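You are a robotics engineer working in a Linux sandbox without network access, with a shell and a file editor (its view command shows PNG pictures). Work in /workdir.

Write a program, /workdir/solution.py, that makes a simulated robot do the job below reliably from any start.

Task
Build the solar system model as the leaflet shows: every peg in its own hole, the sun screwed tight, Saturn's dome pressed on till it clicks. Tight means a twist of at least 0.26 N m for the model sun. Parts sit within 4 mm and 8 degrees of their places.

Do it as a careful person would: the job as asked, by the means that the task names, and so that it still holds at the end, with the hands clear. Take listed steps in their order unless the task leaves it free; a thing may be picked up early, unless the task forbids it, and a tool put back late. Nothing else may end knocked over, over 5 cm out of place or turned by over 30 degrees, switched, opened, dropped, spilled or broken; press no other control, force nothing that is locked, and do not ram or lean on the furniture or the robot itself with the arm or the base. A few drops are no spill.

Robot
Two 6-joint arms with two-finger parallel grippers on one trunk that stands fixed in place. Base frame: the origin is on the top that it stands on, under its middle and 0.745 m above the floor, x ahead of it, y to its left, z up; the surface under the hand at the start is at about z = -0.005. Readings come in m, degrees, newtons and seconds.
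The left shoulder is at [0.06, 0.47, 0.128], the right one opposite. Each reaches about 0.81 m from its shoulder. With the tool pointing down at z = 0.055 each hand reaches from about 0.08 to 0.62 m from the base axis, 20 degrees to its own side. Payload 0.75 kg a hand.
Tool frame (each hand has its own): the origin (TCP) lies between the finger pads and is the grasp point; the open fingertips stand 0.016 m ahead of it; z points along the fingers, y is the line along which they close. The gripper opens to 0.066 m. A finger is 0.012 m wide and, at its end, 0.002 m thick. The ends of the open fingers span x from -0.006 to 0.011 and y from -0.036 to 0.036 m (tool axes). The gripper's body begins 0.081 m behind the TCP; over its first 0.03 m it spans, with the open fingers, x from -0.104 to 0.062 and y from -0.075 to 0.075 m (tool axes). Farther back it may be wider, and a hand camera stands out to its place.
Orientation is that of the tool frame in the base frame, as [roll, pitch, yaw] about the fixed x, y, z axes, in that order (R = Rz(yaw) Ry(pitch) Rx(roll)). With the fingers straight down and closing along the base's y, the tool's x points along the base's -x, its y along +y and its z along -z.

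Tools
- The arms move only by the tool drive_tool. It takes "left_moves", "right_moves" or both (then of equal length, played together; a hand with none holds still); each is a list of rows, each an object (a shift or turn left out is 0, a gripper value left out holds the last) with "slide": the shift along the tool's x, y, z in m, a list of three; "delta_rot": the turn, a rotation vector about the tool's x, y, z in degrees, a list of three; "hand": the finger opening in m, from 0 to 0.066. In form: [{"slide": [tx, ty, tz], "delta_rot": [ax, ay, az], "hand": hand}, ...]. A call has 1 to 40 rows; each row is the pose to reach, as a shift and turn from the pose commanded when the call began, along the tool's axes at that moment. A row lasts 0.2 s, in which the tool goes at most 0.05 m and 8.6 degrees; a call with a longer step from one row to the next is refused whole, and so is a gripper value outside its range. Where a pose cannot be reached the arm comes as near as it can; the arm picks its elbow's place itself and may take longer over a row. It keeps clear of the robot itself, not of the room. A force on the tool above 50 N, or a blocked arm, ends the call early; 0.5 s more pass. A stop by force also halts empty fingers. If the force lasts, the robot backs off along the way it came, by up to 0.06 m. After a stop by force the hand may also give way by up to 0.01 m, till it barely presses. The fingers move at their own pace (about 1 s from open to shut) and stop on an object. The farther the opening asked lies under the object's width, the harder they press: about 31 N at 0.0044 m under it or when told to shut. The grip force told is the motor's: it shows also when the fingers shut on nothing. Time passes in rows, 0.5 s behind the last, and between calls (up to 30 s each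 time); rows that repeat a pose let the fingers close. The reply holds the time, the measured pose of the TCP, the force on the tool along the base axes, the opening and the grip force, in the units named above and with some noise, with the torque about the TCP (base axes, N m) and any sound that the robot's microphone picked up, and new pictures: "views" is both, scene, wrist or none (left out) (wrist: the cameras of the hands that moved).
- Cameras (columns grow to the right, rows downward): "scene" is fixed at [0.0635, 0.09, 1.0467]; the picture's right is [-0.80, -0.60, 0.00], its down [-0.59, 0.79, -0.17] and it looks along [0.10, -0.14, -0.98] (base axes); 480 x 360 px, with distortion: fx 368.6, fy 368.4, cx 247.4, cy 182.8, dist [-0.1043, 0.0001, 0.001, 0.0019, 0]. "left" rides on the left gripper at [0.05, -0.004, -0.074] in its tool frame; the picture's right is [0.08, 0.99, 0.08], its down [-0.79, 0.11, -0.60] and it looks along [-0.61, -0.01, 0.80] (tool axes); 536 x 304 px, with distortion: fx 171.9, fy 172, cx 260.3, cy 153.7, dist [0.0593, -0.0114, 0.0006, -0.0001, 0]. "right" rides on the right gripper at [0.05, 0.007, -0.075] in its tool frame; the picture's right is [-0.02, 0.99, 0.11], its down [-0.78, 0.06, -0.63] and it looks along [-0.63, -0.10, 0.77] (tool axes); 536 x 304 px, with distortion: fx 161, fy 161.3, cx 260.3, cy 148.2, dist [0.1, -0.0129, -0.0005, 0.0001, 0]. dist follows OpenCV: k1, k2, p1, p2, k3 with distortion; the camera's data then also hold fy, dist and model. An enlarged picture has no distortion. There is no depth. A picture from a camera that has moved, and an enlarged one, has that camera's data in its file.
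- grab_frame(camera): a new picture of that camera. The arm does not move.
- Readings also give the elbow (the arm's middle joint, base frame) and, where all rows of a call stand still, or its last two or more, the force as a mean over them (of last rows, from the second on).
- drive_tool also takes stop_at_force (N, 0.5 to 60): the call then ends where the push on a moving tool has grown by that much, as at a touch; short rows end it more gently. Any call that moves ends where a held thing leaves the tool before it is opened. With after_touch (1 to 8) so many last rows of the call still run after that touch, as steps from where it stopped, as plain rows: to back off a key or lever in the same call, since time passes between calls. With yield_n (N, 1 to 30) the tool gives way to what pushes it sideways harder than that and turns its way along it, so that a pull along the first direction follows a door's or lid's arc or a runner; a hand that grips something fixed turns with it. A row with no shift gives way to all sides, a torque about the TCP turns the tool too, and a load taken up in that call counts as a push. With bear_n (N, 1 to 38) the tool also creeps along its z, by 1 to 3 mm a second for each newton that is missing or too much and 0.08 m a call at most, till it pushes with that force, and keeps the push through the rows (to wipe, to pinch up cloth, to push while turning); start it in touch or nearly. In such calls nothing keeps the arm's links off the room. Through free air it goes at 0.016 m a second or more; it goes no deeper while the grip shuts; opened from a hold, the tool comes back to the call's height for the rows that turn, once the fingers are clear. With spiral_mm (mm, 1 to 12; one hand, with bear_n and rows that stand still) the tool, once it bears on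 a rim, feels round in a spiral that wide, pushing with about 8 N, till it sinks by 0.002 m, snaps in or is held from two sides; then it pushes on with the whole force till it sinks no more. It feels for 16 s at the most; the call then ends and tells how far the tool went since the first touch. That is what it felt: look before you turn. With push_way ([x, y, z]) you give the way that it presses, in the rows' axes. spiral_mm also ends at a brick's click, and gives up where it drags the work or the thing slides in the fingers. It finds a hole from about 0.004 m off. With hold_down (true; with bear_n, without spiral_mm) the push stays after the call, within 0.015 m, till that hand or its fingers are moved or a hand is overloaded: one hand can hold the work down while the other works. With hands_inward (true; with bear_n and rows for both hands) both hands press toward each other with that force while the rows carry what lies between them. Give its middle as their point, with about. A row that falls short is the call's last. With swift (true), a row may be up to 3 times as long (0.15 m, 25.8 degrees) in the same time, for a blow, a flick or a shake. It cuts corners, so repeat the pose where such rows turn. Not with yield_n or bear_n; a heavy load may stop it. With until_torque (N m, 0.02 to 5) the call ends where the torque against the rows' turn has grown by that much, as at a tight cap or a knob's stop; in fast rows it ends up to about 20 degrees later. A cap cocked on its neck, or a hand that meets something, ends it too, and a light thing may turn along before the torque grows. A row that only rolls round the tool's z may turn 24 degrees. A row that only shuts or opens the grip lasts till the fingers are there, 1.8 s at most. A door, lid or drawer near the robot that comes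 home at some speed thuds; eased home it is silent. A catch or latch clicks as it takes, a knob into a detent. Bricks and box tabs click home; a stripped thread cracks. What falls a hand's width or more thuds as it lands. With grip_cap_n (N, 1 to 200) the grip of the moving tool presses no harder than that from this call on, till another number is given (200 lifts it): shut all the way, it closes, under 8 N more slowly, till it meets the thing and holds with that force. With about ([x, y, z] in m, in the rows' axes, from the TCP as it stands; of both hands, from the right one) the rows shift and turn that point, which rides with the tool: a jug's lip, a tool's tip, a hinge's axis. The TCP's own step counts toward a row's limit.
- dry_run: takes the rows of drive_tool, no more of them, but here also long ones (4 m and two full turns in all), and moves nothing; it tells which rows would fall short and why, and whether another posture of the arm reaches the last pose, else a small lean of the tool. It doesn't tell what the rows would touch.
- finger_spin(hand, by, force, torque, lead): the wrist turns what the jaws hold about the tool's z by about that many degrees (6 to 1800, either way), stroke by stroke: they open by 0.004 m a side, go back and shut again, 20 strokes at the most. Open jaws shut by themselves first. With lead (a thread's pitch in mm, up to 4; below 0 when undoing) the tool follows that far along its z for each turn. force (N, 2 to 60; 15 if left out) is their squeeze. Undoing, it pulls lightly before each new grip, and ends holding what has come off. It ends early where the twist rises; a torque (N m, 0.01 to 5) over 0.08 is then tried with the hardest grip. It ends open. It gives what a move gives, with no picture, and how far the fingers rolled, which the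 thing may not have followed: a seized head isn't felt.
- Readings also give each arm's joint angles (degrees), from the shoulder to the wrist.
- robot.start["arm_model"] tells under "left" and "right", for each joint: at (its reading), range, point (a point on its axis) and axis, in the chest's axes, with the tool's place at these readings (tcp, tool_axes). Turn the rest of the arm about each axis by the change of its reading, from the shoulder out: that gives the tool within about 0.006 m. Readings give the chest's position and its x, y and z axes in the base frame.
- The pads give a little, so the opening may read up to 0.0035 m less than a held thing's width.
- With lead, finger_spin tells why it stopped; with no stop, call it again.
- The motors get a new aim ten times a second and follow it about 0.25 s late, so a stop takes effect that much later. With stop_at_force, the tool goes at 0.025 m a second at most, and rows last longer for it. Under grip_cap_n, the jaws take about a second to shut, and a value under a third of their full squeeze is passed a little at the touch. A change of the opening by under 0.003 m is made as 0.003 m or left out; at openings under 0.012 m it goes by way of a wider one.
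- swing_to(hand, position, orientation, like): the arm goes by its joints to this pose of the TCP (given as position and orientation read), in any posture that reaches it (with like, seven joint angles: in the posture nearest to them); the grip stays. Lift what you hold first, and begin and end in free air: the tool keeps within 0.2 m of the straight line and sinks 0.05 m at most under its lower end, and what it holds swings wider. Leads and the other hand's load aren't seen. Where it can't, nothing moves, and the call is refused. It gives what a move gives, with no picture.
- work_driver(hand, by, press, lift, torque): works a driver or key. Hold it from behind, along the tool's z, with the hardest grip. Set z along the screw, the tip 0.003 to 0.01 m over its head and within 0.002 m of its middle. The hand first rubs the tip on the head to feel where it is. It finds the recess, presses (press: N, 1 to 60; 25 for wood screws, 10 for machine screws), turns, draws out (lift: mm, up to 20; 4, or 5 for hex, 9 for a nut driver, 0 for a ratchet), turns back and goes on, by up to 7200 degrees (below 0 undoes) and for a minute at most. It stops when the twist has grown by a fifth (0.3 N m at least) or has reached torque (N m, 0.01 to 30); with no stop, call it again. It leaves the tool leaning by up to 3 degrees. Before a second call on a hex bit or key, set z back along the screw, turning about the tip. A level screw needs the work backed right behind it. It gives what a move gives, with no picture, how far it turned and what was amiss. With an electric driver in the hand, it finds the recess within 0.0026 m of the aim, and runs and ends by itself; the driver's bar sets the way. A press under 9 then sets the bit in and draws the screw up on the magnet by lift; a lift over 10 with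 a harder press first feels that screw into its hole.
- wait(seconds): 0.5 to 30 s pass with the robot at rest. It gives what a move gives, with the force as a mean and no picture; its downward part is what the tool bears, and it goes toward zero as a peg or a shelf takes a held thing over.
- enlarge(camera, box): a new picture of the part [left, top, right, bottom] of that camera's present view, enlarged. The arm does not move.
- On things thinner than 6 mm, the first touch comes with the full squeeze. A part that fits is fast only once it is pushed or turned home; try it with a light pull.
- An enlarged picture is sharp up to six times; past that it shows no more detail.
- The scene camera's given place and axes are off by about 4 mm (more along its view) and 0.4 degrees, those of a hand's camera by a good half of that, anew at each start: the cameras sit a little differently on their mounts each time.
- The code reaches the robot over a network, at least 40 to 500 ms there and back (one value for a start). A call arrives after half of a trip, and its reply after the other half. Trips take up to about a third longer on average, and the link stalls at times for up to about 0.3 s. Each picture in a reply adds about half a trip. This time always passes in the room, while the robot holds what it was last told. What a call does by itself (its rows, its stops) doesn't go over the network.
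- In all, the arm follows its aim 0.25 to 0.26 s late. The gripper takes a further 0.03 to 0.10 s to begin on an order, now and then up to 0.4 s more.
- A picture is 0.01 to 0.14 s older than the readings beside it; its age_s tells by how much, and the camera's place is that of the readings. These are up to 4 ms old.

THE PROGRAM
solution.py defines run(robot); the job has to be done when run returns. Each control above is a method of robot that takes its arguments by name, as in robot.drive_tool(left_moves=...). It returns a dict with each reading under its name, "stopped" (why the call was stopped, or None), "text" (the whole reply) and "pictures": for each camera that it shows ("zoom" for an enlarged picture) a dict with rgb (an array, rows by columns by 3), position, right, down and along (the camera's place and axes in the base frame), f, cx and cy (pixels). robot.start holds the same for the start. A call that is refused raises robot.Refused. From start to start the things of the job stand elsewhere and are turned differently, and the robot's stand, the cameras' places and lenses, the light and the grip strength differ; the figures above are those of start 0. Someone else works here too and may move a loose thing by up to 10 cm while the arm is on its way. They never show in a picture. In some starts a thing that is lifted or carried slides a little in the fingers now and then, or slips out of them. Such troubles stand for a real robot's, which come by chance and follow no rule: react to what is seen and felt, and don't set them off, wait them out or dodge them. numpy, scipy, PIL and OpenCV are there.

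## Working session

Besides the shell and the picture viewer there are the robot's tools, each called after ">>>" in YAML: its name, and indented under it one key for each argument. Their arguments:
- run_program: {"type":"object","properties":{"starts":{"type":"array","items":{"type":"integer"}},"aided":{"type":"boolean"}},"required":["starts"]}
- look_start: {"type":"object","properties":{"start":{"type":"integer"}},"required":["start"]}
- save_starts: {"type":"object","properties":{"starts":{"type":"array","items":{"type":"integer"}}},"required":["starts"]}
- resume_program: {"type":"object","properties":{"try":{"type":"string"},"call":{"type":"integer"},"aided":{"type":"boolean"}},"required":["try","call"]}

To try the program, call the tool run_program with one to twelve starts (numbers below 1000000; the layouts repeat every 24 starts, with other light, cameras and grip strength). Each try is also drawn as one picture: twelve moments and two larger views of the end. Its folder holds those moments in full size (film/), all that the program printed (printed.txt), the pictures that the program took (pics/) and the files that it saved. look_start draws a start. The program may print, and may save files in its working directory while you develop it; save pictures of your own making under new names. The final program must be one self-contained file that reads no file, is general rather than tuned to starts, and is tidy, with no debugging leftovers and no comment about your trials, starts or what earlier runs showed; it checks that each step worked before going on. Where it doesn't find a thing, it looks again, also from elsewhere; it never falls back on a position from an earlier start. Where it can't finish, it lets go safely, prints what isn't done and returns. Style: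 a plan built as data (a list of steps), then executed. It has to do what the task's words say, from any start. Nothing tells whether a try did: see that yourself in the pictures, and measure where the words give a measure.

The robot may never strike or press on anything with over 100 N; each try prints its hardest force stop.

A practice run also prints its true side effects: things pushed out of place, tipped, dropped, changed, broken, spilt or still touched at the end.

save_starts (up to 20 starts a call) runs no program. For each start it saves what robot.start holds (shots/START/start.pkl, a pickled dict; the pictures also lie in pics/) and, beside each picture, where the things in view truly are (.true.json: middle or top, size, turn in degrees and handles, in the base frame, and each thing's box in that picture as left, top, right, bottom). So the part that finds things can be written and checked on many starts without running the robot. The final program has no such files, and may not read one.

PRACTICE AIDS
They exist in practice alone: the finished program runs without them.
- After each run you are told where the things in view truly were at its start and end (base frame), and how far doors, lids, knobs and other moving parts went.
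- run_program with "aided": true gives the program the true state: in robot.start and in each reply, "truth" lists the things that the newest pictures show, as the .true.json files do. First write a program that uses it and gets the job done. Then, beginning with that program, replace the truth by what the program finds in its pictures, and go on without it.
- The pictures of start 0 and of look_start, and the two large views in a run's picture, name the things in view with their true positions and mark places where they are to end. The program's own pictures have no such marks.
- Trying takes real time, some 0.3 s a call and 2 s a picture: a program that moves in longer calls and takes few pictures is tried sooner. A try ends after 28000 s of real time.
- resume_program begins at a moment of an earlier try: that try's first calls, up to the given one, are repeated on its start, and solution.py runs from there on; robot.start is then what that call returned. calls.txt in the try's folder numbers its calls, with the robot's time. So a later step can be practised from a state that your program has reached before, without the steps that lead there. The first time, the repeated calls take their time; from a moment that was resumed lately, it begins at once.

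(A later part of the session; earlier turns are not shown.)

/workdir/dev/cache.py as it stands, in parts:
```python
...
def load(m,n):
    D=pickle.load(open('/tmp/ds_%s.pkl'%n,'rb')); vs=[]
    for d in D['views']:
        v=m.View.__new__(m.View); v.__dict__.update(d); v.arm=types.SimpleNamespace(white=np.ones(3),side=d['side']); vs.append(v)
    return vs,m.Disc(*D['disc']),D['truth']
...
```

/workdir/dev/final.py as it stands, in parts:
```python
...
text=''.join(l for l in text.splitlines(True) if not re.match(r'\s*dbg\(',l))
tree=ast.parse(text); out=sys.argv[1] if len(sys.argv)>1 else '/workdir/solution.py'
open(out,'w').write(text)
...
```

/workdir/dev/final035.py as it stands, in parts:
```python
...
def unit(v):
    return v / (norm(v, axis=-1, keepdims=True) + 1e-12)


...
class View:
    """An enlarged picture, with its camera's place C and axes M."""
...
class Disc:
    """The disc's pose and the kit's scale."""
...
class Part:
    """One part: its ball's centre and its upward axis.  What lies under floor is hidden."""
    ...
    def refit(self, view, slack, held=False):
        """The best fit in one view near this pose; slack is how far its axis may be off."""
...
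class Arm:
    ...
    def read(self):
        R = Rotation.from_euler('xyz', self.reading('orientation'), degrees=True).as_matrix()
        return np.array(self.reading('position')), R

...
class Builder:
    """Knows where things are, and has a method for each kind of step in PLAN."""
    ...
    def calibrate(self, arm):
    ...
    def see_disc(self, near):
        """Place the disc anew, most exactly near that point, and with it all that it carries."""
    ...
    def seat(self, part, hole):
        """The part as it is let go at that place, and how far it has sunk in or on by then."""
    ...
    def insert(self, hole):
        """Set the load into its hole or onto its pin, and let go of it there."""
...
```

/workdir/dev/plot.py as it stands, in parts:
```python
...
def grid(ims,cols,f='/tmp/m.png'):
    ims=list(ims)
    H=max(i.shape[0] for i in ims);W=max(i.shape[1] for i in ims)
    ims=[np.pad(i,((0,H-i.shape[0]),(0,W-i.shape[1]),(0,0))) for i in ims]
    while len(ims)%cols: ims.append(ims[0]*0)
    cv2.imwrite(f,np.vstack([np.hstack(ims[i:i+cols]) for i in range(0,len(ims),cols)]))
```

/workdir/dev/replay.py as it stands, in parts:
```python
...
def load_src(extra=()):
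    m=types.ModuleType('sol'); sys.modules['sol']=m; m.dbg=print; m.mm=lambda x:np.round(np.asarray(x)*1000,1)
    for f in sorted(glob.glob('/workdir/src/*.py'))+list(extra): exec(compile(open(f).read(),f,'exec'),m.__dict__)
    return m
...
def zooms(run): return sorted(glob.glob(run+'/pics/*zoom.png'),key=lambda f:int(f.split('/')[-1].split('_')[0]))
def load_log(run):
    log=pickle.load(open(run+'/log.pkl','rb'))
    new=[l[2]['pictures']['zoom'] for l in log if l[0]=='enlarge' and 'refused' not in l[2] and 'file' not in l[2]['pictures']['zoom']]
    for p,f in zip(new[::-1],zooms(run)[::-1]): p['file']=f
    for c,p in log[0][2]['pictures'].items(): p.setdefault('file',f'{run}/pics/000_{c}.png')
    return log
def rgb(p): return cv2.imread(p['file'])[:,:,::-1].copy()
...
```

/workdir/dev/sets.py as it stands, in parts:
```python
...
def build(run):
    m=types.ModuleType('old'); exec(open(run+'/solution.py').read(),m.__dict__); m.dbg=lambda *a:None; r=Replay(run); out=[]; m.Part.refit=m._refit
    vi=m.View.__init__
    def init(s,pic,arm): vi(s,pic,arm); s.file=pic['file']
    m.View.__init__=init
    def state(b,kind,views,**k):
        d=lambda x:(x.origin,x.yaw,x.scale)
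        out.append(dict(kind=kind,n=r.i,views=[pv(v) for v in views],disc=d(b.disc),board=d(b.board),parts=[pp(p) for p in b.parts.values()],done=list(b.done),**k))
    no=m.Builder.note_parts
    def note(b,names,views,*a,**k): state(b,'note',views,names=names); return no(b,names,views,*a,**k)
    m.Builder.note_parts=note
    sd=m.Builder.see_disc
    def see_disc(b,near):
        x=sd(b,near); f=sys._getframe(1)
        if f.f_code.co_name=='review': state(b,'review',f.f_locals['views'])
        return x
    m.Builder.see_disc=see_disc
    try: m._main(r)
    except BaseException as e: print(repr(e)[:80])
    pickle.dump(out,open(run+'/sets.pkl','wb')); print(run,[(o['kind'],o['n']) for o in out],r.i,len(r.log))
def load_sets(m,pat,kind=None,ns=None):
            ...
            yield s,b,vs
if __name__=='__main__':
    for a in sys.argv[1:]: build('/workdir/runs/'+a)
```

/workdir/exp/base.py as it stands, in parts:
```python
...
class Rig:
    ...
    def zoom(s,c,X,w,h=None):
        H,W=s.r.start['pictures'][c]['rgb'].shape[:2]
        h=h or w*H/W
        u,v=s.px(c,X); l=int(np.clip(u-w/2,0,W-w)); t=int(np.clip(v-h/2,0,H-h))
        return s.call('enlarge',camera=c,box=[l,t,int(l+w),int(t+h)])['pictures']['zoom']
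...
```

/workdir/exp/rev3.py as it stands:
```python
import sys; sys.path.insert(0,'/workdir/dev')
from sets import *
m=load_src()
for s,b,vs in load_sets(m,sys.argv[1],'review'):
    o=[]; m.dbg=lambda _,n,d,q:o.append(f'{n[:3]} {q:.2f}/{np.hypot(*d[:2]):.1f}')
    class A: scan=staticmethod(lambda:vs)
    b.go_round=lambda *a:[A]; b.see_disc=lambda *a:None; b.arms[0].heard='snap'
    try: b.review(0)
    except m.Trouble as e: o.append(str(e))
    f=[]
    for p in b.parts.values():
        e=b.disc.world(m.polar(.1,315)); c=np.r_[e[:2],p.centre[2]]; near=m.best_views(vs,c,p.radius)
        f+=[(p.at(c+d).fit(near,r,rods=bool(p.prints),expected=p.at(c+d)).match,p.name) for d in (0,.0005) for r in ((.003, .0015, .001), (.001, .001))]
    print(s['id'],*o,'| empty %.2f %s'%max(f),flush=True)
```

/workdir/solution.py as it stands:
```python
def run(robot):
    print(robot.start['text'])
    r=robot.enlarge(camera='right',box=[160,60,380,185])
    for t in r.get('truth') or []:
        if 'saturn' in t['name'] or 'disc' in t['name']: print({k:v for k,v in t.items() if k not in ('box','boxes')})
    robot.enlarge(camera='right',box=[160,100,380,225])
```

```bash
cd /workdir && ls runs/037_start155/pics; python3 - <<'E'
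import sys; sys.path.insert(0,'/workdir/dev')
import plot,cv2,glob
ims=[cv2.resize(cv2.imread(f),None,fx=1.4,fy=1.4) for f in sorted(glob.glob('runs/037_start155/pics/*zoom.png'))+['runs/035_start155/pics/841_zoom.png','runs/035_start155/pics/848_zoom.png']]
plot.grid(ims,2)
E
for r in runs/02[348]_*/dbg.txt; do awk '/STEP fit ring/,/STEP fit dome/' $r | grep -E "MOVE|shut|load|  in |pressed" | sed -E 's/^\[[^]]*\] +//; s/MOVE ring to ring //; s/cost.*axis in tool//; s/ foot.*match//; s/ of .*//; s/shut ([0-9.]+) ([0-9.]+).*/shut \1 \2/' | tr -s ' ' | tr '\n' ';' | cut -c1-260; echo; done
```

```text
856_zoom.json
856_zoom.png
857_zoom.json
857_zoom.png
right [-0.1392 0. -0.9903] [2. 0. 8.];shut 0.0528 0.0548;load [1.7 0.3 7.4] moved [-0.4 0.3 -1.1] 0.94 0.0528;load [ 1.8 -0.1 7.4] moved [ 0.1 -0.4 0. ] 0.94 0.0528;in 0 [ -0.1 0.1 -12.3];

right [-0.2756 -0. -0.9613] [2. 0. 8.];shut 0.0547 0.0566;load [ 2.3 -0.1 7.2] moved [-0. -0.1 -1.4] 0.96 0.0546;load [ 2.4 -0.3 7. ] moved [ 0.1 -0.2 -0.3] 0.94 0.0546;in 0 [ 1.6 1.9 -1.8];load [ 2.6 -0.3 7.7] moved [ 0.2 -0. 0.7] 0.94 0.0546;in 1 [ 0.1 0.6 -

right [-0.2756 -0. -0.9613] [2. 0. 8.];shut 0.0539 0.0562;load [ 1.8 -0.1 6.7] moved [-0.2 -0.1 -1.4] 0.95 0.0539;load [ 2. -0.2 6.7] moved [ 0.2 -0.1 -0. ] 0.94 0.0539;in 0 [ -0.4 1.1 -11.4];

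right [-0.1392 -0. -0.9903] [2. 0. 8.];shut 0.0542 0.0561;load [ 2.1 -0.2 7.1] moved [ 0.1 -0.2 -1.4] 0.95 0.0542;load [2.1 0.1 6.9] moved [-0. 0.3 -0.2] 0.96 0.0542;in 0 [ 0.4 1. -12.2];

right [-0.2756 -0. -0.9613] [2. 0. 8.];shut 0.0534 0.057;load [2.6 0.1 7.1] moved [ 0. 0.1 -1.5] 0.96 0.0534;load [2.7 0.3 7.3] moved [0. 0.2 0.2] 0.95 0.0534;in 0 [ 0.6 0.3 -12.2];

right [-0.1392 0. -0.9903] [2. 0. 8.];shut 0.053 0.0553;load [ 1.8 -1. 6.7] moved [-0.5 -1. -1.7] 0.94 0.053;load [ 1.5 -0.2 7.2] moved [-0.3 0.7 0.6] 0.94 0.053;in 0 [ -0.2 1.2 -12. ];

right [-0.1392 -0. -0.9903] [2. 0. 8.];shut 0.0542 0.0562;load [ 1.1 -0.1 5.9] moved [-0.3 -0.1 -1.1] 0.94 0.0542;load [ 1.4 -0.2 6.2] moved [ 0.3 -0.1 0.3] 0.94 0.0542;in 0 [ 0.5 0.8 -11.9];

right [-0.4067 -0. -0.9135] [2. 0. 8.];shut 0.0543 0.0563;load [ 1.9 -0.1 6.5] moved [-0.6 -0.1 -2. ] 0.94 0.0543;load [2.2 0.1 6.9] moved [0.3 0.2 0.4] 0.94 0.0543;in 0 [ 0.5 0.5 -11.6];

right [-0.2756 -0. -0.9613] [2. 0. 8.];shut 0.0531 0.0563;load [ 1.5 -0. 6.6] moved [ 0.4 -0. -2.1] 0.95 0.0529;load [1.6 0.3 6.9] moved [0.1 0.4 0.3] 0.93 0.0529;in 0 [ 0.2 -0.1 -12. ];


right [-0.2756 -0. -0.9613] [2. 0. 8.];shut 0.0519 0.0543;load [ 1.7 -0.1 7. ] moved [ 0. -0.1 -2.2] 0.95 0.0519;load [0.9 0. 7.3] moved [-0.9 0.1 0.3] 0.94 0.0519;in 0 [ 1.3 1.2 -10.2];

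right [-0.2756 -0. -0.9613] [2. 0. 8.];shut 0.0562 0.0583;load [ 1.2 -0.3 7.9] moved [-0.2 -0.3 -0.4] 0.95 0.0562;load [1.8 0. 6.6] moved [ 0.6 0.3 -1.3] 0.94 0.0554;in 0 [ -0.1 0.3 -12.1];

right [-0.1392 -0. -0.9903] [2. 0. 8.];shut 0.0521 0.054;load [ 2.6 -0.3 7.5] moved [ 0.6 -0.3 -1.2] 0.94 0.0521;load [ 2.7 -0.6 7.4] moved [ 0.1 -0.3 -0. ] 0.94 0.0521;in 0 [ 0.9 -0.4 -11.8];

right [-0.2756 -0. -0.9613] [2. 0. 8.];shut 0.0538 0.057;load [0.8 0.2 6.8] moved [-0.3 0.2 -1.8] 0.94 0.0538;load [ 1.2 -0. 7.6] moved [ 0.3 -0.3 0.8] 0.93 0.0538;in 0 [ 1.7 1.1 -11.5];

right [-0.1392 0. -0.9903] [2. 0. 8.];shut 0.0526 0.0563;load [ 2.8 -0.2 6. ] moved [ 0.4 -0.2 -1.8] 0.95 0.0526;load [ 3.3 -0.1 6.1] moved [0.5 0.1 0.1] 0.96 0.0526;in 0 [ 0.4 0.5 -12.6];

right [-0.1392 0. -0.9903] [2. 0. 8.];shut 0.0545 0.0568;load [ 2. -0.7 6.9] moved [-0.3 -0.7 -1.3] 0.94 0.0545;load [ 1.8 -0.3 7.9] moved [-0.2 0.4 1. ] 0.94 0.0545;pressed [ 0.5 2.6 -2.6] [1.9, 2.0, 8.7];in 0 [ 0.5 2.6 -2.6];load [ 2.1 -0.4 7.6] moved [ 0.3 

right [-0.1392 -0. -0.9903] [2. 0. 8.];shut 0.0542 0.0561;load [ 1.8 -0.1 6.8] moved [ 0.3 -0.1 -1. ] 0.95 0.0542;load [ 2.1 -0.1 6.7] moved [ 0.3 -0. -0.1] 0.94 0.0542;in 0 [ -0.1 0.6 -12.2];

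right [-0.1392 -0. -0.9903] [2. 0. 8.];shut 0.0541 0.0558;load [0.8 0.1 6.9] moved [ 0.1 0.1 -1.5] 0.95 0.0541;load [ 0.4 -0.1 6.4] moved [-0.3 -0.1 -0.4] 0.94 0.0541;in 0 [ 0.5 -0.2 -11.3];

right [-0.2756 -0. -0.9613] [2. 0. 8.];shut 0.0546 0.057;load [1.5 0.2 6.1] moved [ 0.7 0.2 -0.8] 0.94 0.0546;load [ 1.5 -0.3 6.1] moved [-0. -0.4 -0.1] 0.94 0.0546;in 0 [ 0.7 0.1 -12.3];

right [-0.4067 0. -0.9135] [2. 0. 8.];shut 0.0545 0.0563;load [ 2.2 -0.1 7.3] moved [-0.6 -0.1 -1.3] 0.96 0.0545;load [2.6 0.2 7.4] moved [0.4 0.3 0.2] 0.95 0.0545;in 0 [ 1.1 0.9 -12. ];

right [-0.2756 0. -0.9613] [2. 0. 8.];shut 0.0563 0.0583;load [1. 0.3 6.3] moved [-0.7 0.3 -1.6] 0.96 0.0563;load [ 0.9 -0.2 6.7] moved [-0.1 -0.5 0.4] 0.94 0.0563;in 0 [ 0.2 0.1 -11.7];

right [-0.4067 -0. -0.9135] [2. 0. 8.];shut 0.0529 0.0563;load [1.9 0.2 7.3] moved [ 0.3 0.2 -0.5] 0.95 0.0529;load [1.7 0. 7. ] moved [-0.1 -0.2 -0.3] 0.93 0.0529;in 0 [ 0.5 0.9 -12.3];

right [-0.2756 -0. -0.9613] [2. 0. 8.];shut 0.0535 0.057;load [2.1 0.2 6.6] moved [ 1. 0.2 -2.4] 0.94 0.0535;load [ 1.9 -0.3 6.9] moved [-0.2 -0.4 0.3] 0.92 0.0535;in 0 [ 0.4 0.6 -12.1];

right [-0.2756 -0. -0.9613] [2. 0. 8.];shut 0.0508 0.0543;load [3.2 0.1 6.9] moved [ 0.4 0.1 -2.3] 0.95 0.0508;load [2.6 0.2 6.4] moved [-0.7 0.1 -0.5] 0.95 0.0508;in 0 [ 0.8 1.2 -10.6];

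right [-0.1392 0. -0.9903] [2. 0. 8.];shut 0.0515 0.0549;load [ 1.6 -0.1 6.4] moved [ 1. -0.1 -1.5] 0.94 0.0515;load [ 1.3 -0.7 6.3] moved [-0.3 -0.6 -0. ] 0.96 0.0515;in 0 [ -0.1 0.7 -12.2];

right [-0.1392 -0. -0.9903] [2. 0. 8.];shut 0.0557 0.058;load [2.2 0.1 7.6] moved [ 0.2 0.1 -0.5] 0.94 0.0557;load [1.3 0.1 7.5] moved [-0.9 -0. -0.1] 0.96 0.0547;in 0 [ 0.3 -0.2 -12.8];
```

View /tmp/m.png

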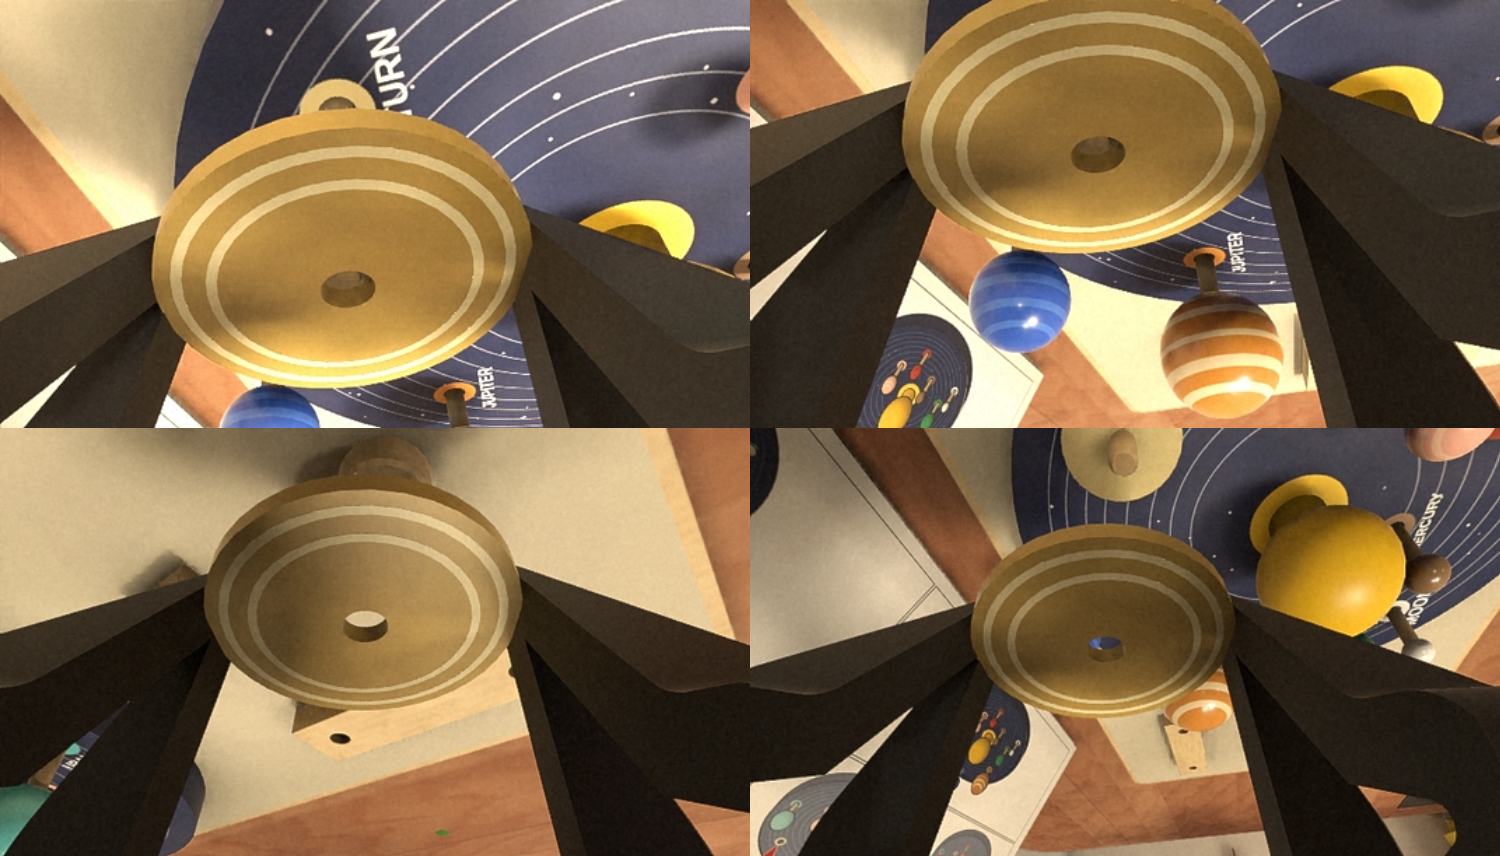

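>>> save_starts:
  starts: [155]

```text
shots/155: start.pkl, pics/000_scene.true.json, pics/000_right.true.json, pics/000_left.true.json
```

```bash
cd /workdir && export OMP_NUM_THREADS=1 && cat > exp/inhand.py <<'E'
import sys,json; sys.path.insert(0,'/workdir/dev')
from replay import *
m=load_src()
class R: start=pickle.load(open('/workdir/shots/155/start.pkl','rb'))
arm=m.Arm(R,'right'); arm.opening=.053
for f in ['035_start155/pics/841','035_start155/pics/848','037_start155/pics/856']:
    p=json.load(open('/workdir/runs/'+f+'_zoom.json')); p['rgb']=cv2.imread('/workdir/runs/'+f+'_zoom.png')[:,:,::-1].copy()
    v=m.View(p,arm); P,Rr=v.tool
    for sc in (.967,):
        part=m.Part('ring',sc,P+Rr@[.002,0,.007],Rr@m.unit(np.array([-.2756,0,-.9613])))
        for k in range(2): part=part.refit(v,.05,held=True)
        print(f,sc,m.mm(Rr.T@(part.centre-P)),Rr.T@part.axis,part.match)
E
python3 exp/inhand.py; python3 - <<'E'
import sys,re; sys.path.insert(0,'/workdir/dev')
from replay import *
for run in sorted(glob.glob('/workdir/runs/02[2348]_*')):
    try: t=open(run+'/dbg.txt').read(); log=pickle.load(open(run+'/log.pkl','rb'))
    except Exception: continue
    a=re.search(r'STEP fit ring.*?\[(\d+) [^\n]*shut (\S+) (\S+).*?\[(\d+) [^\n]*STEP fit dome',t,re.S)
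    if not a: continue
    w=[round(1000*(l[2]['right_grip_width']-float(a[3])),1) for l in log[int(a[1]):int(a[4])] if l[0]=='drive_tool']
    o=[x for i,x in enumerate(w) if x<3 and (i==0 or abs(x-w[i-1])>.15)]
    print(run[-8:],log[int(a[1])][2]['right_gripper_force'],o,end=' | ')
E
```

```text
035_start155/pics/841 0.967 [ 0.1 -0.9  6.8] [-0.3021  0.0666 -0.9509] 0.9469387755102041
035_start155/pics/848 0.967 [-0.2 -0.9  5.2] [-0.3018  0.1032 -0.9478] 0.9554655870445344
037_start155/pics/856 0.967 [-0.5 -1.   3.7] [-0.297   0.1554 -0.9422] 0.952
start100 31.3 [-2.1] | start101 33.2 [-3.1] | start102 32.9 [-1.8] | start103 32.8 [-2.5, -3.3] | start104 31.3 [-3.4, -3.8] | start105 33.1 [-1.9] | _start86 33.3 [-2.0, -2.4] | _start91 32.7 [-2.3] | _start94 33.3 [-1.9] | _start96 32.0 [-2.2] | _start99 32.5 [-1.7] | start106 30.5 [-2.0] | start107 31.5 [-1.9] | start108 31.5 [-2.3] | start109 31.8 [-1.9] | start110 33.0 [-3.6] | start111 33.3 [-2.3, -2.6] | start112 32.5 [-2.0] | start113 33.3 [-2.0, -2.2] | start114 32.6 [-3.2, -3.4] | start116 33.1 [-2.4] | _start98 33.0 [-2.1, -2.9] | 4_start1 32.7 [-1.9] | _start14 32.7 [-3.2] | _start19 33.1 [-3.7] | _start22 32.6 [-2.3] | 4_start4 32.8 [-1.9] | 4_start9 32.7 [-1.7] | start110 32.1 [-2.4] | start113 32.5 [-1.8] | start122 33.0 [-2.0] | start137 31.7 [-3.4] | _start14 32.6 [-3.5] | _start20 33.1 [-3.5] | 8_start5 32.0 [-3.4] | 8_start7 30.8 [-2.3, -3.3] | 
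```

```bash
cd /workdir && export OMP_NUM_THREADS=1 && cat > exp/lean.py <<'E'
import sys,os; sys.path.insert(0,'/workdir/dev')
from replay import *
m=load_src()
for run in sorted(glob.glob('/workdir/runs/'+sys.argv[1])):
    if not os.path.exists(run+'/cases.pkl'): continue
    log=load_log(run); o=[]
    for c in pickle.load(open(run+'/cases.pkl','rb')):
        if c['name']!=sys.argv[2] or c['who']!='see_load': continue
        d=c['views'][0]; v=m.View.__new__(m.View); v.__dict__.update(d); v.rgb=rgb(log[d['n']][2]['pictures']['zoom'])
        P,R=v.tool; p=m.Part(c['name'],c['scale'],c['centre'],c['axis']); 
        if not o: o.append('exp %.0f'%((R.T@p.axis)[1]/m.DEG))
        p=p.refit(v,.05,held=True); x=R.T@(p.centre-P)*1000
        rep=[l[2] for l in log[:d['n']] if 'right_grip_width' in l[2]][-1]
        o.append('x%.1f z%.1f lean %.1f w%.1f'%(x[0],x[2],(R.T@p.axis)[1]/m.DEG,1000*(rep[log[d['n']][1]['camera']+'_grip_width']-2*p.radius)))
    print(run[-8:],' | '.join(o[:5]),flush=True)
E
python3 exp/lean.py '02[2348]_*' ring; grep -l grip_cap runs/*/solution.py | head -30 | sed 's#runs/##; s#/solution.py##' | tr '\n' ' '; grep -h -n "grip_cap" runs/0{05,06,07,08,09}_*/solution.py | sort | uniq -c | head
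```

```text
start100 exp 0 | x2.6 z6.8 lean 0.5 w-2.1 | x2.7 z6.8 lean 0.5 w-2.1
start101 exp -0 | x0.9 z7.5 lean -0.2 w-3.1 | x1.0 z7.5 lean -0.2 w-3.1
start102 exp 0 | x2.7 z6.8 lean 0.1 w-1.8 | x2.8 z6.8 lean 0.2 w-1.8
start103 exp 0 | x0.8 z7.2 lean 0.1 w-3.3 | x0.7 z7.2 lean 0.1 w-3.3
start104 exp -1 | x1.8 z6.4 lean -0.5 w-3.4 | x3.2 z10.4 lean 1.3 w-3.8
start105 exp -0 | x2.4 z5.9 lean 0.1 w-1.9 | x2.5 z5.7 lean 0.0 w-1.9
_start86 exp 0 | x3.1 z7.4 lean -0.0 w-2.0 | x3.2 z7.3 lean -0.1 w-2.4
_start91 exp 0 | x1.0 z7.1 lean 0.1 w-2.3 | x1.0 z7.0 lean 0.0 w-2.4
_start94 exp -0 | x1.7 z6.4 lean -0.1 w-1.9 | x1.7 z6.3 lean -0.0 w-1.9
_start96 exp -0 | x2.0 z6.9 lean 0.0 w-2.2 | x2.1 z6.8 lean 0.0 w-2.2
_start98 
_start99 exp 0 | x1.6 z7.2 lean 0.4 w-1.7 | x1.7 z7.2 lean 0.3 w-1.7
start106 exp -0 | x1.9 z7.2 lean -0.1 w-2.0 | x2.0 z7.1 lean -0.1 w-2.0
start107 exp 0 | x2.1 z7.1 lean 0.0 w-2.0 | x2.2 z7.0 lean -0.0 w-2.0 | x2.3 z6.9 lean -0.0 w-2.0
start108 exp 1 | x1.9 z6.9 lean 1.4 w-2.3 | x2.0 z6.8 lean 1.4 w-2.3
start109 exp 0 | x1.8 z7.2 lean 0.2 w-1.9 | x1.9 z7.1 lean 0.2 w-1.9
start110 exp -0 | x3.0 z7.2 lean -0.2 w-3.6 | x3.1 z7.1 lean -0.1 w-3.6
start111 exp -1 | x1.1 z7.6 lean -0.4 w-2.3 | x1.2 z7.6 lean -0.4 w-2.3
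start112 exp -0 | x1.5 z6.2 lean -0.3 w-2.0 | x1.7 z6.1 lean -0.2 w-2.0
start113 exp 0 | x2.3 z7.3 lean 0.6 w-2.0 | x2.3 z7.2 lean 0.6 w-2.0
start114 exp -0 | x1.7 z7.0 lean -0.3 w-3.4 | x1.9 z6.9 lean -0.3 w-3.4
start116 exp 1 | x1.7 z7.3 lean 1.0 w-2.4 | x1.7 z7.3 lean 0.9 w-2.4
_start98 exp -0 | x1.8 z7.9 lean -0.2 w-2.1 | x2.1 z6.4 lean 2.4 w-2.9
4_start1 exp -0 | x2.3 z7.3 lean -0.2 w-1.9 | x2.4 z7.2 lean -0.1 w-1.9
_start14 exp 0 | x0.9 z7.5 lean 0.2 w-3.2 | x1.0 z7.4 lean 0.2 w-3.2
_start19 exp 0 | x2.9 z6.1 lean 0.4 w-3.7 | x2.9 z6.0 lean 0.4 w-3.7
_start22 exp -0 | x2.3 z7.8 lean -0.1 w-2.3 | x2.4 z7.7 lean -0.0 w-2.3 | x2.4 z7.8 lean 0.1 w-2.3
4_start4 exp 0 | x1.8 z6.7 lean 0.0 w-1.9 | x2.0 z6.6 lean 0.1 w-1.9
4_start9 exp -0 | x0.6 z7.1 lean -0.2 w-1.7 | x0.7 z7.1 lean -0.1 w-1.7
start110 exp 0 | x1.9 z6.0 lean 0.2 w-2.4 | x2.0 z6.0 lean 0.2 w-2.4
start113 exp -0 | x2.4 z7.5 lean -0.4 w-1.8 | x2.5 z7.4 lean -0.4 w-1.8
start122 exp 0 | x0.8 z6.4 lean 0.5 w-2.0 | x0.9 z6.4 lean 0.5 w-2.0
start137 exp 0 | x1.6 z7.5 lean 0.2 w-3.4 | x1.7 z7.5 lean 0.2 w-3.4
_start14 exp -0 | x1.7 z6.7 lean 0.4 w-3.5 | x1.9 z6.7 lean 0.4 w-3.5
_start20 exp -1 | x3.1 z7.3 lean -0.0 w-3.5 | x3.1 z7.3 lean -0.0 w-3.5
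8_start5 exp -0 | x1.7 z6.6 lean -0.2 w-3.4 | x1.8 z6.6 lean -0.2 w-3.4
8_start7 exp 0 | x1.9 z7.5 lean 0.2 w-2.3 | x1.3 z7.5 lean 0.0 w-3.3
010_start52 011_start52 012_start52 013_start52 014_start52 015_start59 016_start59 
```

>>> save_starts:
  starts: [153,154,156,157,158,159,160,161,162,163,171,141,142,143,144,145,146,147,148,149]

```text
shots/153: start.pkl, pics/000_scene.true.json, pics/000_right.true.json, pics/000_left.true.json
shots/154: start.pkl, pics/000_scene.true.json, pics/000_right.true.json, pics/000_left.true.json
shots/156: start.pkl, pics/000_scene.true.json, pics/000_right.true.json, pics/000_left.true.json
shots/157: start.pkl, pics/000_scene.true.json, pics/000_right.true.json, pics/000_left.true.json
shots/158: start.pkl, pics/000_scene.true.json, pics/000_right.true.json, pics/000_left.true.json
shots/159: start.pkl, pics/000_scene.true.json, pics/000_right.true.json, pics/000_left.true.json
shots/160: start.pkl, pics/000_scene.true.json, pics/000_right.true.json, pics/000_left.true.json
shots/161: start.pkl, pics/000_scene.true.json, pics/000_right.true.json, pics/000_left.true.json
shots/162: start.pkl, pics/000_scene.true.json, pics/000_right.true.json, pics/000_left.true.json
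shots/163: start.pkl, pics/000_scene.true.json, pics/000_right.true.json, pics/000_left.true.json
shots/171: start.pkl, pics/000_scene.true.json, pics/000_right.true.json, pics/000_left.true.json
shots/141: start.pkl, pics/000_scene.true.json, pics/000_right.true.json, pics/000_left.true.json
shots/142: start.pkl, pics/000_scene.true.json, pics/000_right.true.json, pics/000_left.true.json
shots/143: start.pkl, pics/000_scene.true.json, pics/000_right.true.json, pics/000_left.true.json
shots/144: start.pkl, pics/000_scene.true.json, pics/000_right.true.json, pics/000_left.true.json
shots/145: start.pkl, pics/000_scene.true.json, pics/000_right.true.json, pics/000_left.true.json
shots/146: start.pkl, pics/000_scene.true.json, pics/000_right.true.json, pics/000_left.true.json
shots/147: start.pkl, pics/000_scene.true.json, pics/000_right.true.json, pics/000_left.true.json
shots/148: start.pkl, pics/000_scene.true.json, pics/000_right.true.json, pics/000_left.true.json
shots/149: start.pkl, pics/000_scene.true.json, pics/000_right.true.json, pics/000_left.true.json
```

```bash
cd /workdir && grep -h -B1 -A1 "grip_cap" runs/016_start59/solution.py | head -20; ls -d runs/02[5679]_* | sed 's#runs/##' | tr '\n' ' '; for s in 153 156; do ls runs/035_start$s/pics | grep zoom.png | sed 's/_zoom.png//' | sort -n | tail -32 | tr '\n' ' '; echo; done
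```

```text
    p,Rr=a.pose(); lc,la=Rr.T@(part.centre-p),Rr.T@part.axis; dbg('before',mm(lc),la/DEG)
    a.grip(0,grip_cap_n=force); st(a,'closed'); a.opening=2*part.radius
    a.slide(a.place_of()+.08*UP); st(a,'lifted')
025_start117 025_start118 025_start119 025_start120 025_start121 025_start122 025_start123 025_start124 025_start125 025_start126 025_start127 025_start128 026_start129 026_start130 026_start131 026_start132 026_start133 026_start134 026_start135 026_start136 026_start137 026_start138 026_start139 026_start140 029_start141 029_start142 029_start143 029_start144 029_start145 029_start146 029_start147 029_start148 029_start149 029_start150 029_start151 029_start152 1049 1050 1051 1052 1054 1055 1056 1057 1058 1059 1060 1062 1063 1064 1065 1066 1067 1068 1070 1071 1072 1073 1074 1075 1076 1078 1079 1080 1081 1082 1083 1084 
1051 1052 1053 1054 1056 1057 1058 1059 1060 1061 1062 1064 1065 1066 1067 1068 1069 1070 1072 1073 1074 1075 1076 1077 1078 1080 1081 1082 1083 1084 1085 1086 
```

```bash
cd /workdir && export OMP_NUM_THREADS=1 && ls shots | tr '\n' ' '; cat > dev/revsets.py <<'E'
# rebuilds calibration and the last review of a clean run from its pictures
import sys,json,os; sys.path.insert(0,'/workdir/dev')
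from replay import *
def pic(f):
    p=json.load(open(f[:-3]+'json')); p['rgb']=cv2.imread(f)[:,:,::-1].copy(); return p
def build(m,run):
    n=run.split('start')[-1]; fs=zooms(run); it=iter(fs)
    class R:
        start=pickle.load(open(f'/workdir/shots/{n}/start.pkl','rb'))
        enlarge=staticmethod(lambda **k:{'pictures':{'zoom':pic(next(it))}})
    b=m.Builder(R)
    for a in b.arms:
        for _ in m.SURVEY:
            for k in range(7): next(it)
            b.calibrate(a)
    b.board=m.Disc(b.disc.origin,b.disc.yaw,b.disc.scale)
    js=[json.load(open(f[:-3]+'json')) for f in fs[-31:]]
    f0=js[-5]['f']; arm=b.arm=min(b.arms,key=lambda a:abs(a.lens['f']*2.5-f0))
    scans=[f for f,j in zip(fs[-31:-1],js) if abs(j['f']/f0-1)<.012][-28:]
    last=fs[fs.index(scans[-1])+1:]
    best=None
    for a in b.arms:
        b.arm=a; q=iter(last*2); a.look=lambda *k:m.View(pic(next(q)),a); d=b.disc; b.see_disc(d.origin)
        e=np.linalg.norm(b.disc.origin-d.origin) if b.disc is not d else .02
        e+=.01*abs(a.lens['f']*2.5/f0-1)/.01
        if best is None or e<best[0]: best=e,a,b.disc
        b.disc=d
    _,arm,disc=best
    vs=[]
    for f in scans:
        v=m.View(pic(f),arm); vs.append(dict(file=f,f=v.f,middle=v.middle,size=v.size,C=v.C,M=v.M,opening=v.opening,tool=v.tool))
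    b.disc=disc; b.arms[0].heard='snap'; done=[s for s in m.PLAN if s[0]!='review']
    for a,name in done:
        if a=='fit': b.parts[name]=b.seat(m.Part(name,disc.scale,None),name)[0]
    d=lambda x:(x.origin,x.yaw,x.scale)
    pickle.dump([dict(kind='review',n=0,views=vs,disc=d(disc),board=d(b.board),done=done,parts=[dict(name=p.name,scale=p.scale,centre=p.centre,axis=p.axis,floor=p.floor) for p in b.parts.values()])],open(run+'/sets.pkl','wb'))
    st=dict(R.start); st['pictures']={k:{a:x for a,x in v.items() if a!='rgb'} for k,v in st['pictures'].items()}
    pickle.dump([('start',{},st)],open(run+'/log.pkl','wb'))
    print(run[-12:],arm.side,len(vs),m.mm(disc.origin-b.board.origin),flush=True)
if __name__=='__main__':
    m=load_src(); m.dbg=lambda *a:None
    for pat in sys.argv[1:]:
        for run in sorted(glob.glob('/workdir/runs/'+pat)):
            if os.path.exists('/workdir/shots/'+run.split('start')[-1]) and not run.endswith('155'): build(m,run)
E
(python3 dev/revsets.py '029_*' > /tmp/a.txt 2>&1; python3 exp/rev3.py 029 >> /tmp/a.txt 2>&1) & python3 dev/revsets.py '035_*'; python3 exp/rev3.py 035; wait; cat /tmp/a.txt
```

```text
0 1 10 11 12 13 137 14 141 142 143 144 145 146 147 148 149 15 153 154 155 156 157 158 159 16 160 161 162 163 17 171 18 19 2 20 21 22 23 24 25 26 27 3 4 48 49 5 6 7 8 9 035_start153 right 8 [0. 0. 0.]
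035_start154 right 24 [ 0.1 -0.2  0. ]
035_start156 right 4 [0. 0. 0.]
035_start157 right 20 [0.5 0.6 0. ]
035_start158 right 6 [0. 0. 0.]
035_start159 right 10 [-0.9 -2.7 -0.2]
035_start160 right 4 [-0.9 -0.2  0.5]
035_start161 left 20 [ 0.1 -0.2 -0.1]
035_start162 left 18 [ 2.   0.7 -0.3]
035_start163 right 20 [-0.5 -1.8  0. ]
035_start171 right 20 [-0.8 -0.8 -0.2]
035s153:0 sun 0.32/3.3 the sun is out of its place | empty 0.38 sun
035s154:0 sun 0.93/0.2 ven 0.81/0.1 mer 0.82/0.3 mar 0.80/0.2 moo 0.71/0.1 ear 0.80/0.1 nep 0.74/0.4 ura 0.83/0.2 jup 0.86/0.2 rin 0.93/0.7 dom 0.93/0.3 | empty 0.38 ring
035s156:0 sun 0.00/0.0 the sun is out of its place | empty 0.41 moon
035s157:0 sun 0.94/0.2 ven 0.84/0.3 mer 0.83/0.1 mar 0.87/0.4 moo 0.69/0.4 ear 0.76/0.1 nep 0.75/0.7 ura 0.81/0.4 jup 0.84/0.5 rin 0.91/0.8 dom 0.93/0.4 | empty 0.27 sun
035s158:0 sun 0.00/0.0 the sun is out of its place | empty 0.37 sun
035s159:0 sun 0.25/1.0 the sun is out of its place | empty 0.00 venus
035s160:0 sun 0.00/0.0 the sun is out of its place | empty 0.00 venus
035s161:0 sun 0.94/0.3 ven 0.77/0.2 mer 0.81/0.1 mar 0.87/0.2 moo 0.71/0.6 ear 0.74/0.3 nep 0.67/0.6 ura 0.71/0.2 jup 0.80/0.3 rin 0.82/0.6 dom 0.85/0.3 | empty 0.37 bowl
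035s162:0 sun 0.30/0.6 the sun is out of its place | empty 0.23 sun
035s163:0 sun 0.93/0.1 ven 0.88/0.1 mer 0.80/0.4 mar 0.82/0.2 moo 0.76/0.4 ear 0.80/0.4 nep 0.70/0.6 ura 0.77/0.4 jup 0.84/0.5 rin 0.93/0.7 dom 0.93/0.3 | empty 0.41 ring
035s171:0 sun 0.94/0.3 ven 0.85/0.3 mer 0.82/0.3 mar 0.86/0.1 moo 0.64/2.0 ear 0.72/0.2 nep 0.77/0.9 ura 0.73/0.2 jup 0.83/0.5 rin 0.91/0.8 dom 0.92/0.4 | empty 0.38 sun
029_start141 left 11 [-0.6  2.  -0.1]
029_start142 right 20 [-4.5 -8.  -0.1]
029_start143 right 9 [0. 0. 0.]
029_start144 right 8 [0. 0. 0.]
029_start145 right 10 [ 0.4 -0.2  0.1]
029_start146 left 10 [-2.3  1.7 -0.2]
029_start147 right 20 [0. 0. 0.]
029_start148 right 10 [ 0.8 -1.9 -0.2]
029_start149 right 20 [ 2.5 -1.1 -0. ]
029s141:0 sun 0.31/0.5 the sun is out of its place | empty 0.29 sun
029s142:0 sun 0.88/0.3 ven 0.83/0.4 mer 0.82/0.1 mar 0.88/0.1 moo 0.70/0.2 ear 0.82/0.1 nep 0.69/0.7 ura 0.79/0.2 jup 0.85/0.6 rin 0.92/0.9 dom 0.88/0.3 | empty 0.23 ring
029s143:0 sun 0.46/1.0 the sun is out of its place | empty 0.00 venus
029s144:0 sun 0.37/0.5 the sun is out of its place | empty 0.45 mars
029s145:0 sun 0.20/0.7 the sun is out of its place | empty 0.00 venus
029s146:0 sun 0.30/0.8 the sun is out of its place | empty 0.22 sun
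029s147:0 sun 0.31/0.7 the sun is out of its place | empty 0.22 ring
029s148:0 sun 0.87/0.1 ven 0.78/0.3 mer 0.78/0.3 mar 0.77/0.1 moo 0.59/0.2 ear 0.67/0.2 nep 0.79/0.5 ura 0.76/0.4 jup 0.82/0.7 rin 0.93/0.5 dom 0.91/0.4 | empty 0.29 ring
029s149:0 sun 0.91/0.1 ven 0.83/0.4 mer 0.85/0.4 mar 0.86/0.5 moo 0.65/0.1 ear 0.80/0.4 nep 0.78/0.5 ura 0.79/0.5 jup 0.83/0.7 rin 0.91/0.4 dom 0.94/0.1 | empty 0.29 sun
```

```bash
cd /workdir && export OMP_NUM_THREADS=1 && python3 - <<'E'
s=open('dev/revsets.py').read()
a=s.index("    js=[json"); b=s.index("    best=None")
s=s[:a]+'''    num=lambda f:int(f.split('/')[-1].split('_')[0]); groups=[]
    for f in fs:
        if groups and num(f)==num(groups[-1][-1])+1: groups[-1].append(f)
        else: groups.append([f])
    last=groups[-1][7:]; scans=groups[-1][:7]
    for g in groups[-2:-5:-1]:
        if len(g)!=7: break
        scans=g+scans
    f0=json.load(open(scans[-3][:-3]+'json'))['f']; fa={a:json.load(open(fs[i][:-3]+'json'))['f'] for a,i in zip(b.arms,(4,85))}
'''+s[b:].replace("abs(a.lens['f']*2.5/f0-1)/.01","abs(fa[a]-f0)")
open('dev/revsets.py','w').write(s)
s=open('exp/rev3.py').read()
s=s.replace("b.go_round=","b.lose=lambda p,h:o.append('<<<'); b.go_round=")
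open('exp/rev3.py','w').write(s)
E
(python3 dev/revsets.py '029_*' > /tmp/a.txt 2>&1; python3 exp/rev3.py 029 >> /tmp/a.txt 2>&1) & python3 dev/revsets.py '035_*'; python3 exp/rev3.py 035; wait; cat /tmp/a.txt
```

```text
035s153:0 sun 0.32/3.3 <<< ven 0.00/0.0 <<< mer 0.72/0.8 mar 0.81/0.8 moo 0.65/1.3 ear 0.62/1.8 nep 0.00/0.0 <<< ura 0.77/1.4 jup 0.00/0.0 <<< rin 0.87/1.9 dom 0.89/0.5 | empty 0.39 moon
035s154:0 sun 0.93/0.2 ven 0.81/0.1 mer 0.82/0.3 mar 0.80/0.2 moo 0.71/0.1 ear 0.80/0.1 nep 0.74/0.4 ura 0.83/0.2 jup 0.86/0.2 rin 0.93/0.7 dom 0.93/0.3 | empty 0.38 ring
035s156:0 sun 0.00/0.0 <<< ven 0.00/0.0 <<< mer 0.00/0.0 <<< mar 0.00/0.0 <<< moo 0.19/2.2 <<< ear 0.22/0.3 <<< nep 0.00/0.0 <<< ura 0.00/0.0 <<< jup 0.18/14.6 <<< rin 0.00/0.0 <<< dom 0.00/0.0 <<< | empty 0.29 mars
035s157:0 sun 0.94/0.2 ven 0.84/0.3 mer 0.83/0.1 mar 0.87/0.4 moo 0.69/0.4 ear 0.76/0.1 nep 0.75/0.7 ura 0.81/0.4 jup 0.84/0.5 rin 0.91/0.8 dom 0.93/0.4 | empty 0.27 sun
035s158:0 sun 0.00/0.0 <<< ven 0.36/0.8 <<< mer 0.00/0.0 <<< mar 0.00/0.0 <<< moo 0.00/0.0 <<< ear 0.00/0.0 <<< nep 0.34/0.4 <<< ura 0.24/0.5 <<< jup 0.28/1.2 <<< rin 0.39/1.3 <<< dom 0.25/1.4 <<< | empty 0.37 sun
035s159:0 sun 0.25/1.0 <<< ven 0.80/0.3 mer 0.82/0.1 mar 0.71/0.7 moo 0.71/0.4 ear 0.74/0.4 nep 0.76/0.4 ura 0.00/0.0 <<< jup 0.82/0.1 rin 0.89/0.3 dom 0.91/0.1 | empty 0.00 venus
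035s160:0 sun 0.00/0.0 <<< ven 0.00/0.0 <<< mer 0.00/0.0 <<< mar 0.00/0.0 <<< moo 0.00/0.0 <<< ear 0.00/0.0 <<< nep 0.00/0.0 <<< ura 0.00/0.0 <<< jup 0.00/0.0 <<< rin 0.82/0.7 dom 0.87/0.2 | empty 0.00 venus
035s161:0 sun 0.94/0.3 ven 0.77/0.2 mer 0.81/0.1 mar 0.87/0.2 moo 0.71/0.6 ear 0.74/0.3 nep 0.67/0.6 ura 0.71/0.2 jup 0.80/0.3 rin 0.82/0.6 dom 0.85/0.3 | empty 0.37 bowl
035s162:0 sun 0.30/0.6 <<< ven 0.79/0.4 mer 0.62/0.8 mar 0.76/0.2 moo 0.00/0.0 <<< ear 0.74/0.6 nep 0.84/1.1 ura 0.80/0.2 jup 0.75/0.4 rin 0.80/0.8 dom 0.86/0.3 | empty 0.21 sun
035s163:0 sun 0.93/0.1 ven 0.88/0.1 mer 0.80/0.4 mar 0.82/0.2 moo 0.76/0.4 ear 0.80/0.4 nep 0.70/0.6 ura 0.77/0.4 jup 0.84/0.5 rin 0.93/0.7 dom 0.93/0.3 | empty 0.41 ring
035s171:0 sun 0.94/0.3 ven 0.85/0.3 mer 0.82/0.3 mar 0.86/0.1 moo 0.64/2.0 ear 0.72/0.2 nep 0.77/0.9 ura 0.73/0.2 jup 0.83/0.5 rin 0.91/0.8 dom 0.92/0.4 | empty 0.38 sun
029_start141 left 14 [-0.6  2.  -0.1]
029_start142 right 28 [-4.5 -8.  -0.1]
029_start143 right 14 [-0.5 -3.2 -0.3]
029_start144 right 7 [-1.4 -3.5 -0.2]
029_start145 right 14 [ 0.4 -0.2  0.1]
029_start146 left 14 [-2.3  1.7 -0.2]
029_start147 right 28 [0. 0. 0.]
029_start148 right 14 [ 0.8 -1.9 -0.2]
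029_start149 right 28 [ 2.5 -1.1 -0. ]
029s141:0 sun 0.31/0.5 <<< ven 0.82/0.6 mer 0.89/0.4 mar 0.77/0.5 moo 0.67/0.8 ear 0.71/0.4 nep 0.74/0.2 ura 0.80/0.1 jup 0.80/0.8 rin 0.81/1.1 dom 0.88/0.6 | empty 0.29 sun
029s142:0 sun 0.88/0.3 ven 0.85/0.4 mer 0.84/0.1 mar 0.88/0.1 moo 0.70/0.1 ear 0.82/0.1 nep 0.69/0.5 ura 0.85/0.4 jup 0.85/0.6 rin 0.92/0.9 dom 0.92/0.3 | empty 0.24 ring
029s143:0 sun 0.85/0.1 ven 0.80/0.1 mer 0.78/0.1 mar 0.79/0.3 moo 0.62/0.4 ear 0.74/0.3 nep 0.77/0.4 ura 0.71/0.3 jup 0.84/0.1 rin 0.93/1.3 dom 0.68/1.2 | empty 0.00 venus
029s144:0 sun 0.83/0.2 ven 0.71/0.5 mer 0.69/0.6 mar 0.69/0.2 moo 0.57/0.2 ear 0.67/0.4 nep 0.53/0.4 ura 0.72/0.4 jup 0.83/0.6 rin 0.85/0.5 dom 0.86/0.4 | empty 0.43 mars
029s145:0 sun 0.20/0.7 <<< ven 0.73/0.3 mer 0.84/0.3 mar 0.72/0.7 moo 0.82/0.4 ear 0.69/0.3 nep 0.72/0.9 ura 0.74/0.4 jup 0.78/0.6 rin 0.90/0.6 dom 0.94/0.3 | empty 0.00 venus
029s146:0 sun 0.30/0.8 <<< ven 0.79/0.1 mer 0.77/0.1 mar 0.87/0.2 moo 0.72/0.5 ear 0.76/0.2 nep 0.79/0.3 ura 0.82/0.3 jup 0.82/2.0 rin 0.83/0.7 dom 0.81/0.5 | empty 0.26 sun
029s147:0 sun 0.31/0.7 <<< ven 0.31/2.4 <<< mer 0.20/0.3 <<< mar 0.09/0.8 <<< moo 0.11/0.6 <<< ear 0.15/0.8 <<< nep 0.25/1.1 <<< ura 0.21/0.1 <<< jup 0.21/0.1 <<< rin 0.31/0.2 <<< dom 0.20/0.7 <<< | empty 0.24 sun
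029s148:0 sun 0.87/0.1 ven 0.78/0.3 mer 0.78/0.3 mar 0.76/0.1 moo 0.61/0.3 ear 0.69/0.2 nep 0.79/0.5 ura 0.74/0.5 jup 0.82/0.7 rin 0.93/0.5 dom 0.91/0.5 | empty 0.28 ring
029s149:0 sun 0.91/0.1 ven 0.83/0.4 mer 0.85/0.4 mar 0.85/0.5 moo 0.77/0.2 ear 0.80/0.4 nep 0.78/0.5 ura 0.80/0.5 jup 0.83/0.6 rin 0.92/0.4 dom 0.94/0.1 | empty 0.28 sunTraceback (most recent call last):
  File "/workdir/dev/revsets.py", line 49, in <module>
    if os.path.exists('/workdir/shots/'+run.split('start')[-1]) and not run.endswith('155'): build(m,run)
                                                                                             ~~~~~^^^^^^^
  File "/workdir/dev/revsets.py", line 28, in build
    b.arm=a; q=iter(last*2); a.look=lambda *k:m.View(pic(next(q)),a); d=b.disc; b.see_disc(d.origin)
                                                                                ~~~~~~~~~~^^^^^^^^^^
  File "/workdir/src/50_job.py", line 224, in see_disc
    view = self.view_of_disc()
  File "/workdir/src/50_job.py", line 212, in view_of_disc
    disc, view, fits = self.disc, self.arm.look(self.disc.world(.115 * circle(12))), []
                                  ~~~~~~~~~~~~~^^^^^^^^^^^^^^^^^^^^^^^^^^^^^^^^^^^^
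  File "/workdir/dev/revsets.py", line 28, in <lambda>
    b.arm=a; q=iter(last*2); a.look=lambda *k:m.View(pic(next(q)),a); d=b.disc; b.see_disc(d.origin)
                                                         ~~~~^^^
StopIteration
```

```bash
cd /workdir && for s in 153 156 158 159; do ls runs/035_start$s/pics | grep zoom.png | sed 's/_zoom.png//' | sort -n | tail -40 | tr '\n' ' '; echo; tail -44 runs/035_start$s/calls.txt | awk '{printf "%s", ($4=="enlarge"?"E":"d")} END{print ""}'; done
```

```text
1039 1040 1041 1042 1045 1046 1047 1048 1049 1050 1051 1052 1054 1055 1056 1057 1058 1059 1060 1062 1063 1064 1065 1066 1067 1068 1070 1071 1072 1073 1074 1075 1076 1078 1079 1080 1081 1082 1083 1084 
EEdEEEEEEEEdEEEEEEEdEEEEEEEdEEEEEEEdEEEEEEEd
1041 1042 1043 1044 1047 1048 1049 1050 1051 1052 1053 1054 1056 1057 1058 1059 1060 1061 1062 1064 1065 1066 1067 1068 1069 1070 1072 1073 1074 1075 1076 1077 1078 1080 1081 1082 1083 1084 1085 1086 
EEdEEEEEEEEdEEEEEEEdEEEEEEEdEEEEEEEdEEEEEEEd
689 697 698 713 714 717 725 730 731 732 746 747 750 758 764 765 767 778 779 782 800 801 806 807 816 819 820 821 822 823 824 825 827 828 829 830 831 832 833 834 
dddddddddEEdddEEddddddddEddEEEEEEEdEEEEEEEEd
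835 836 845 846 856 857 871 872 876 884 889 890 891 905 906 909 917 923 924 925 937 938 941 957 958 960 961 962 963 964 965 966 968 969 970 971 972 973 974 975 
ddddEEddEdddddddddddddddEEdEEEEEEEdEEEEEEEEd
```

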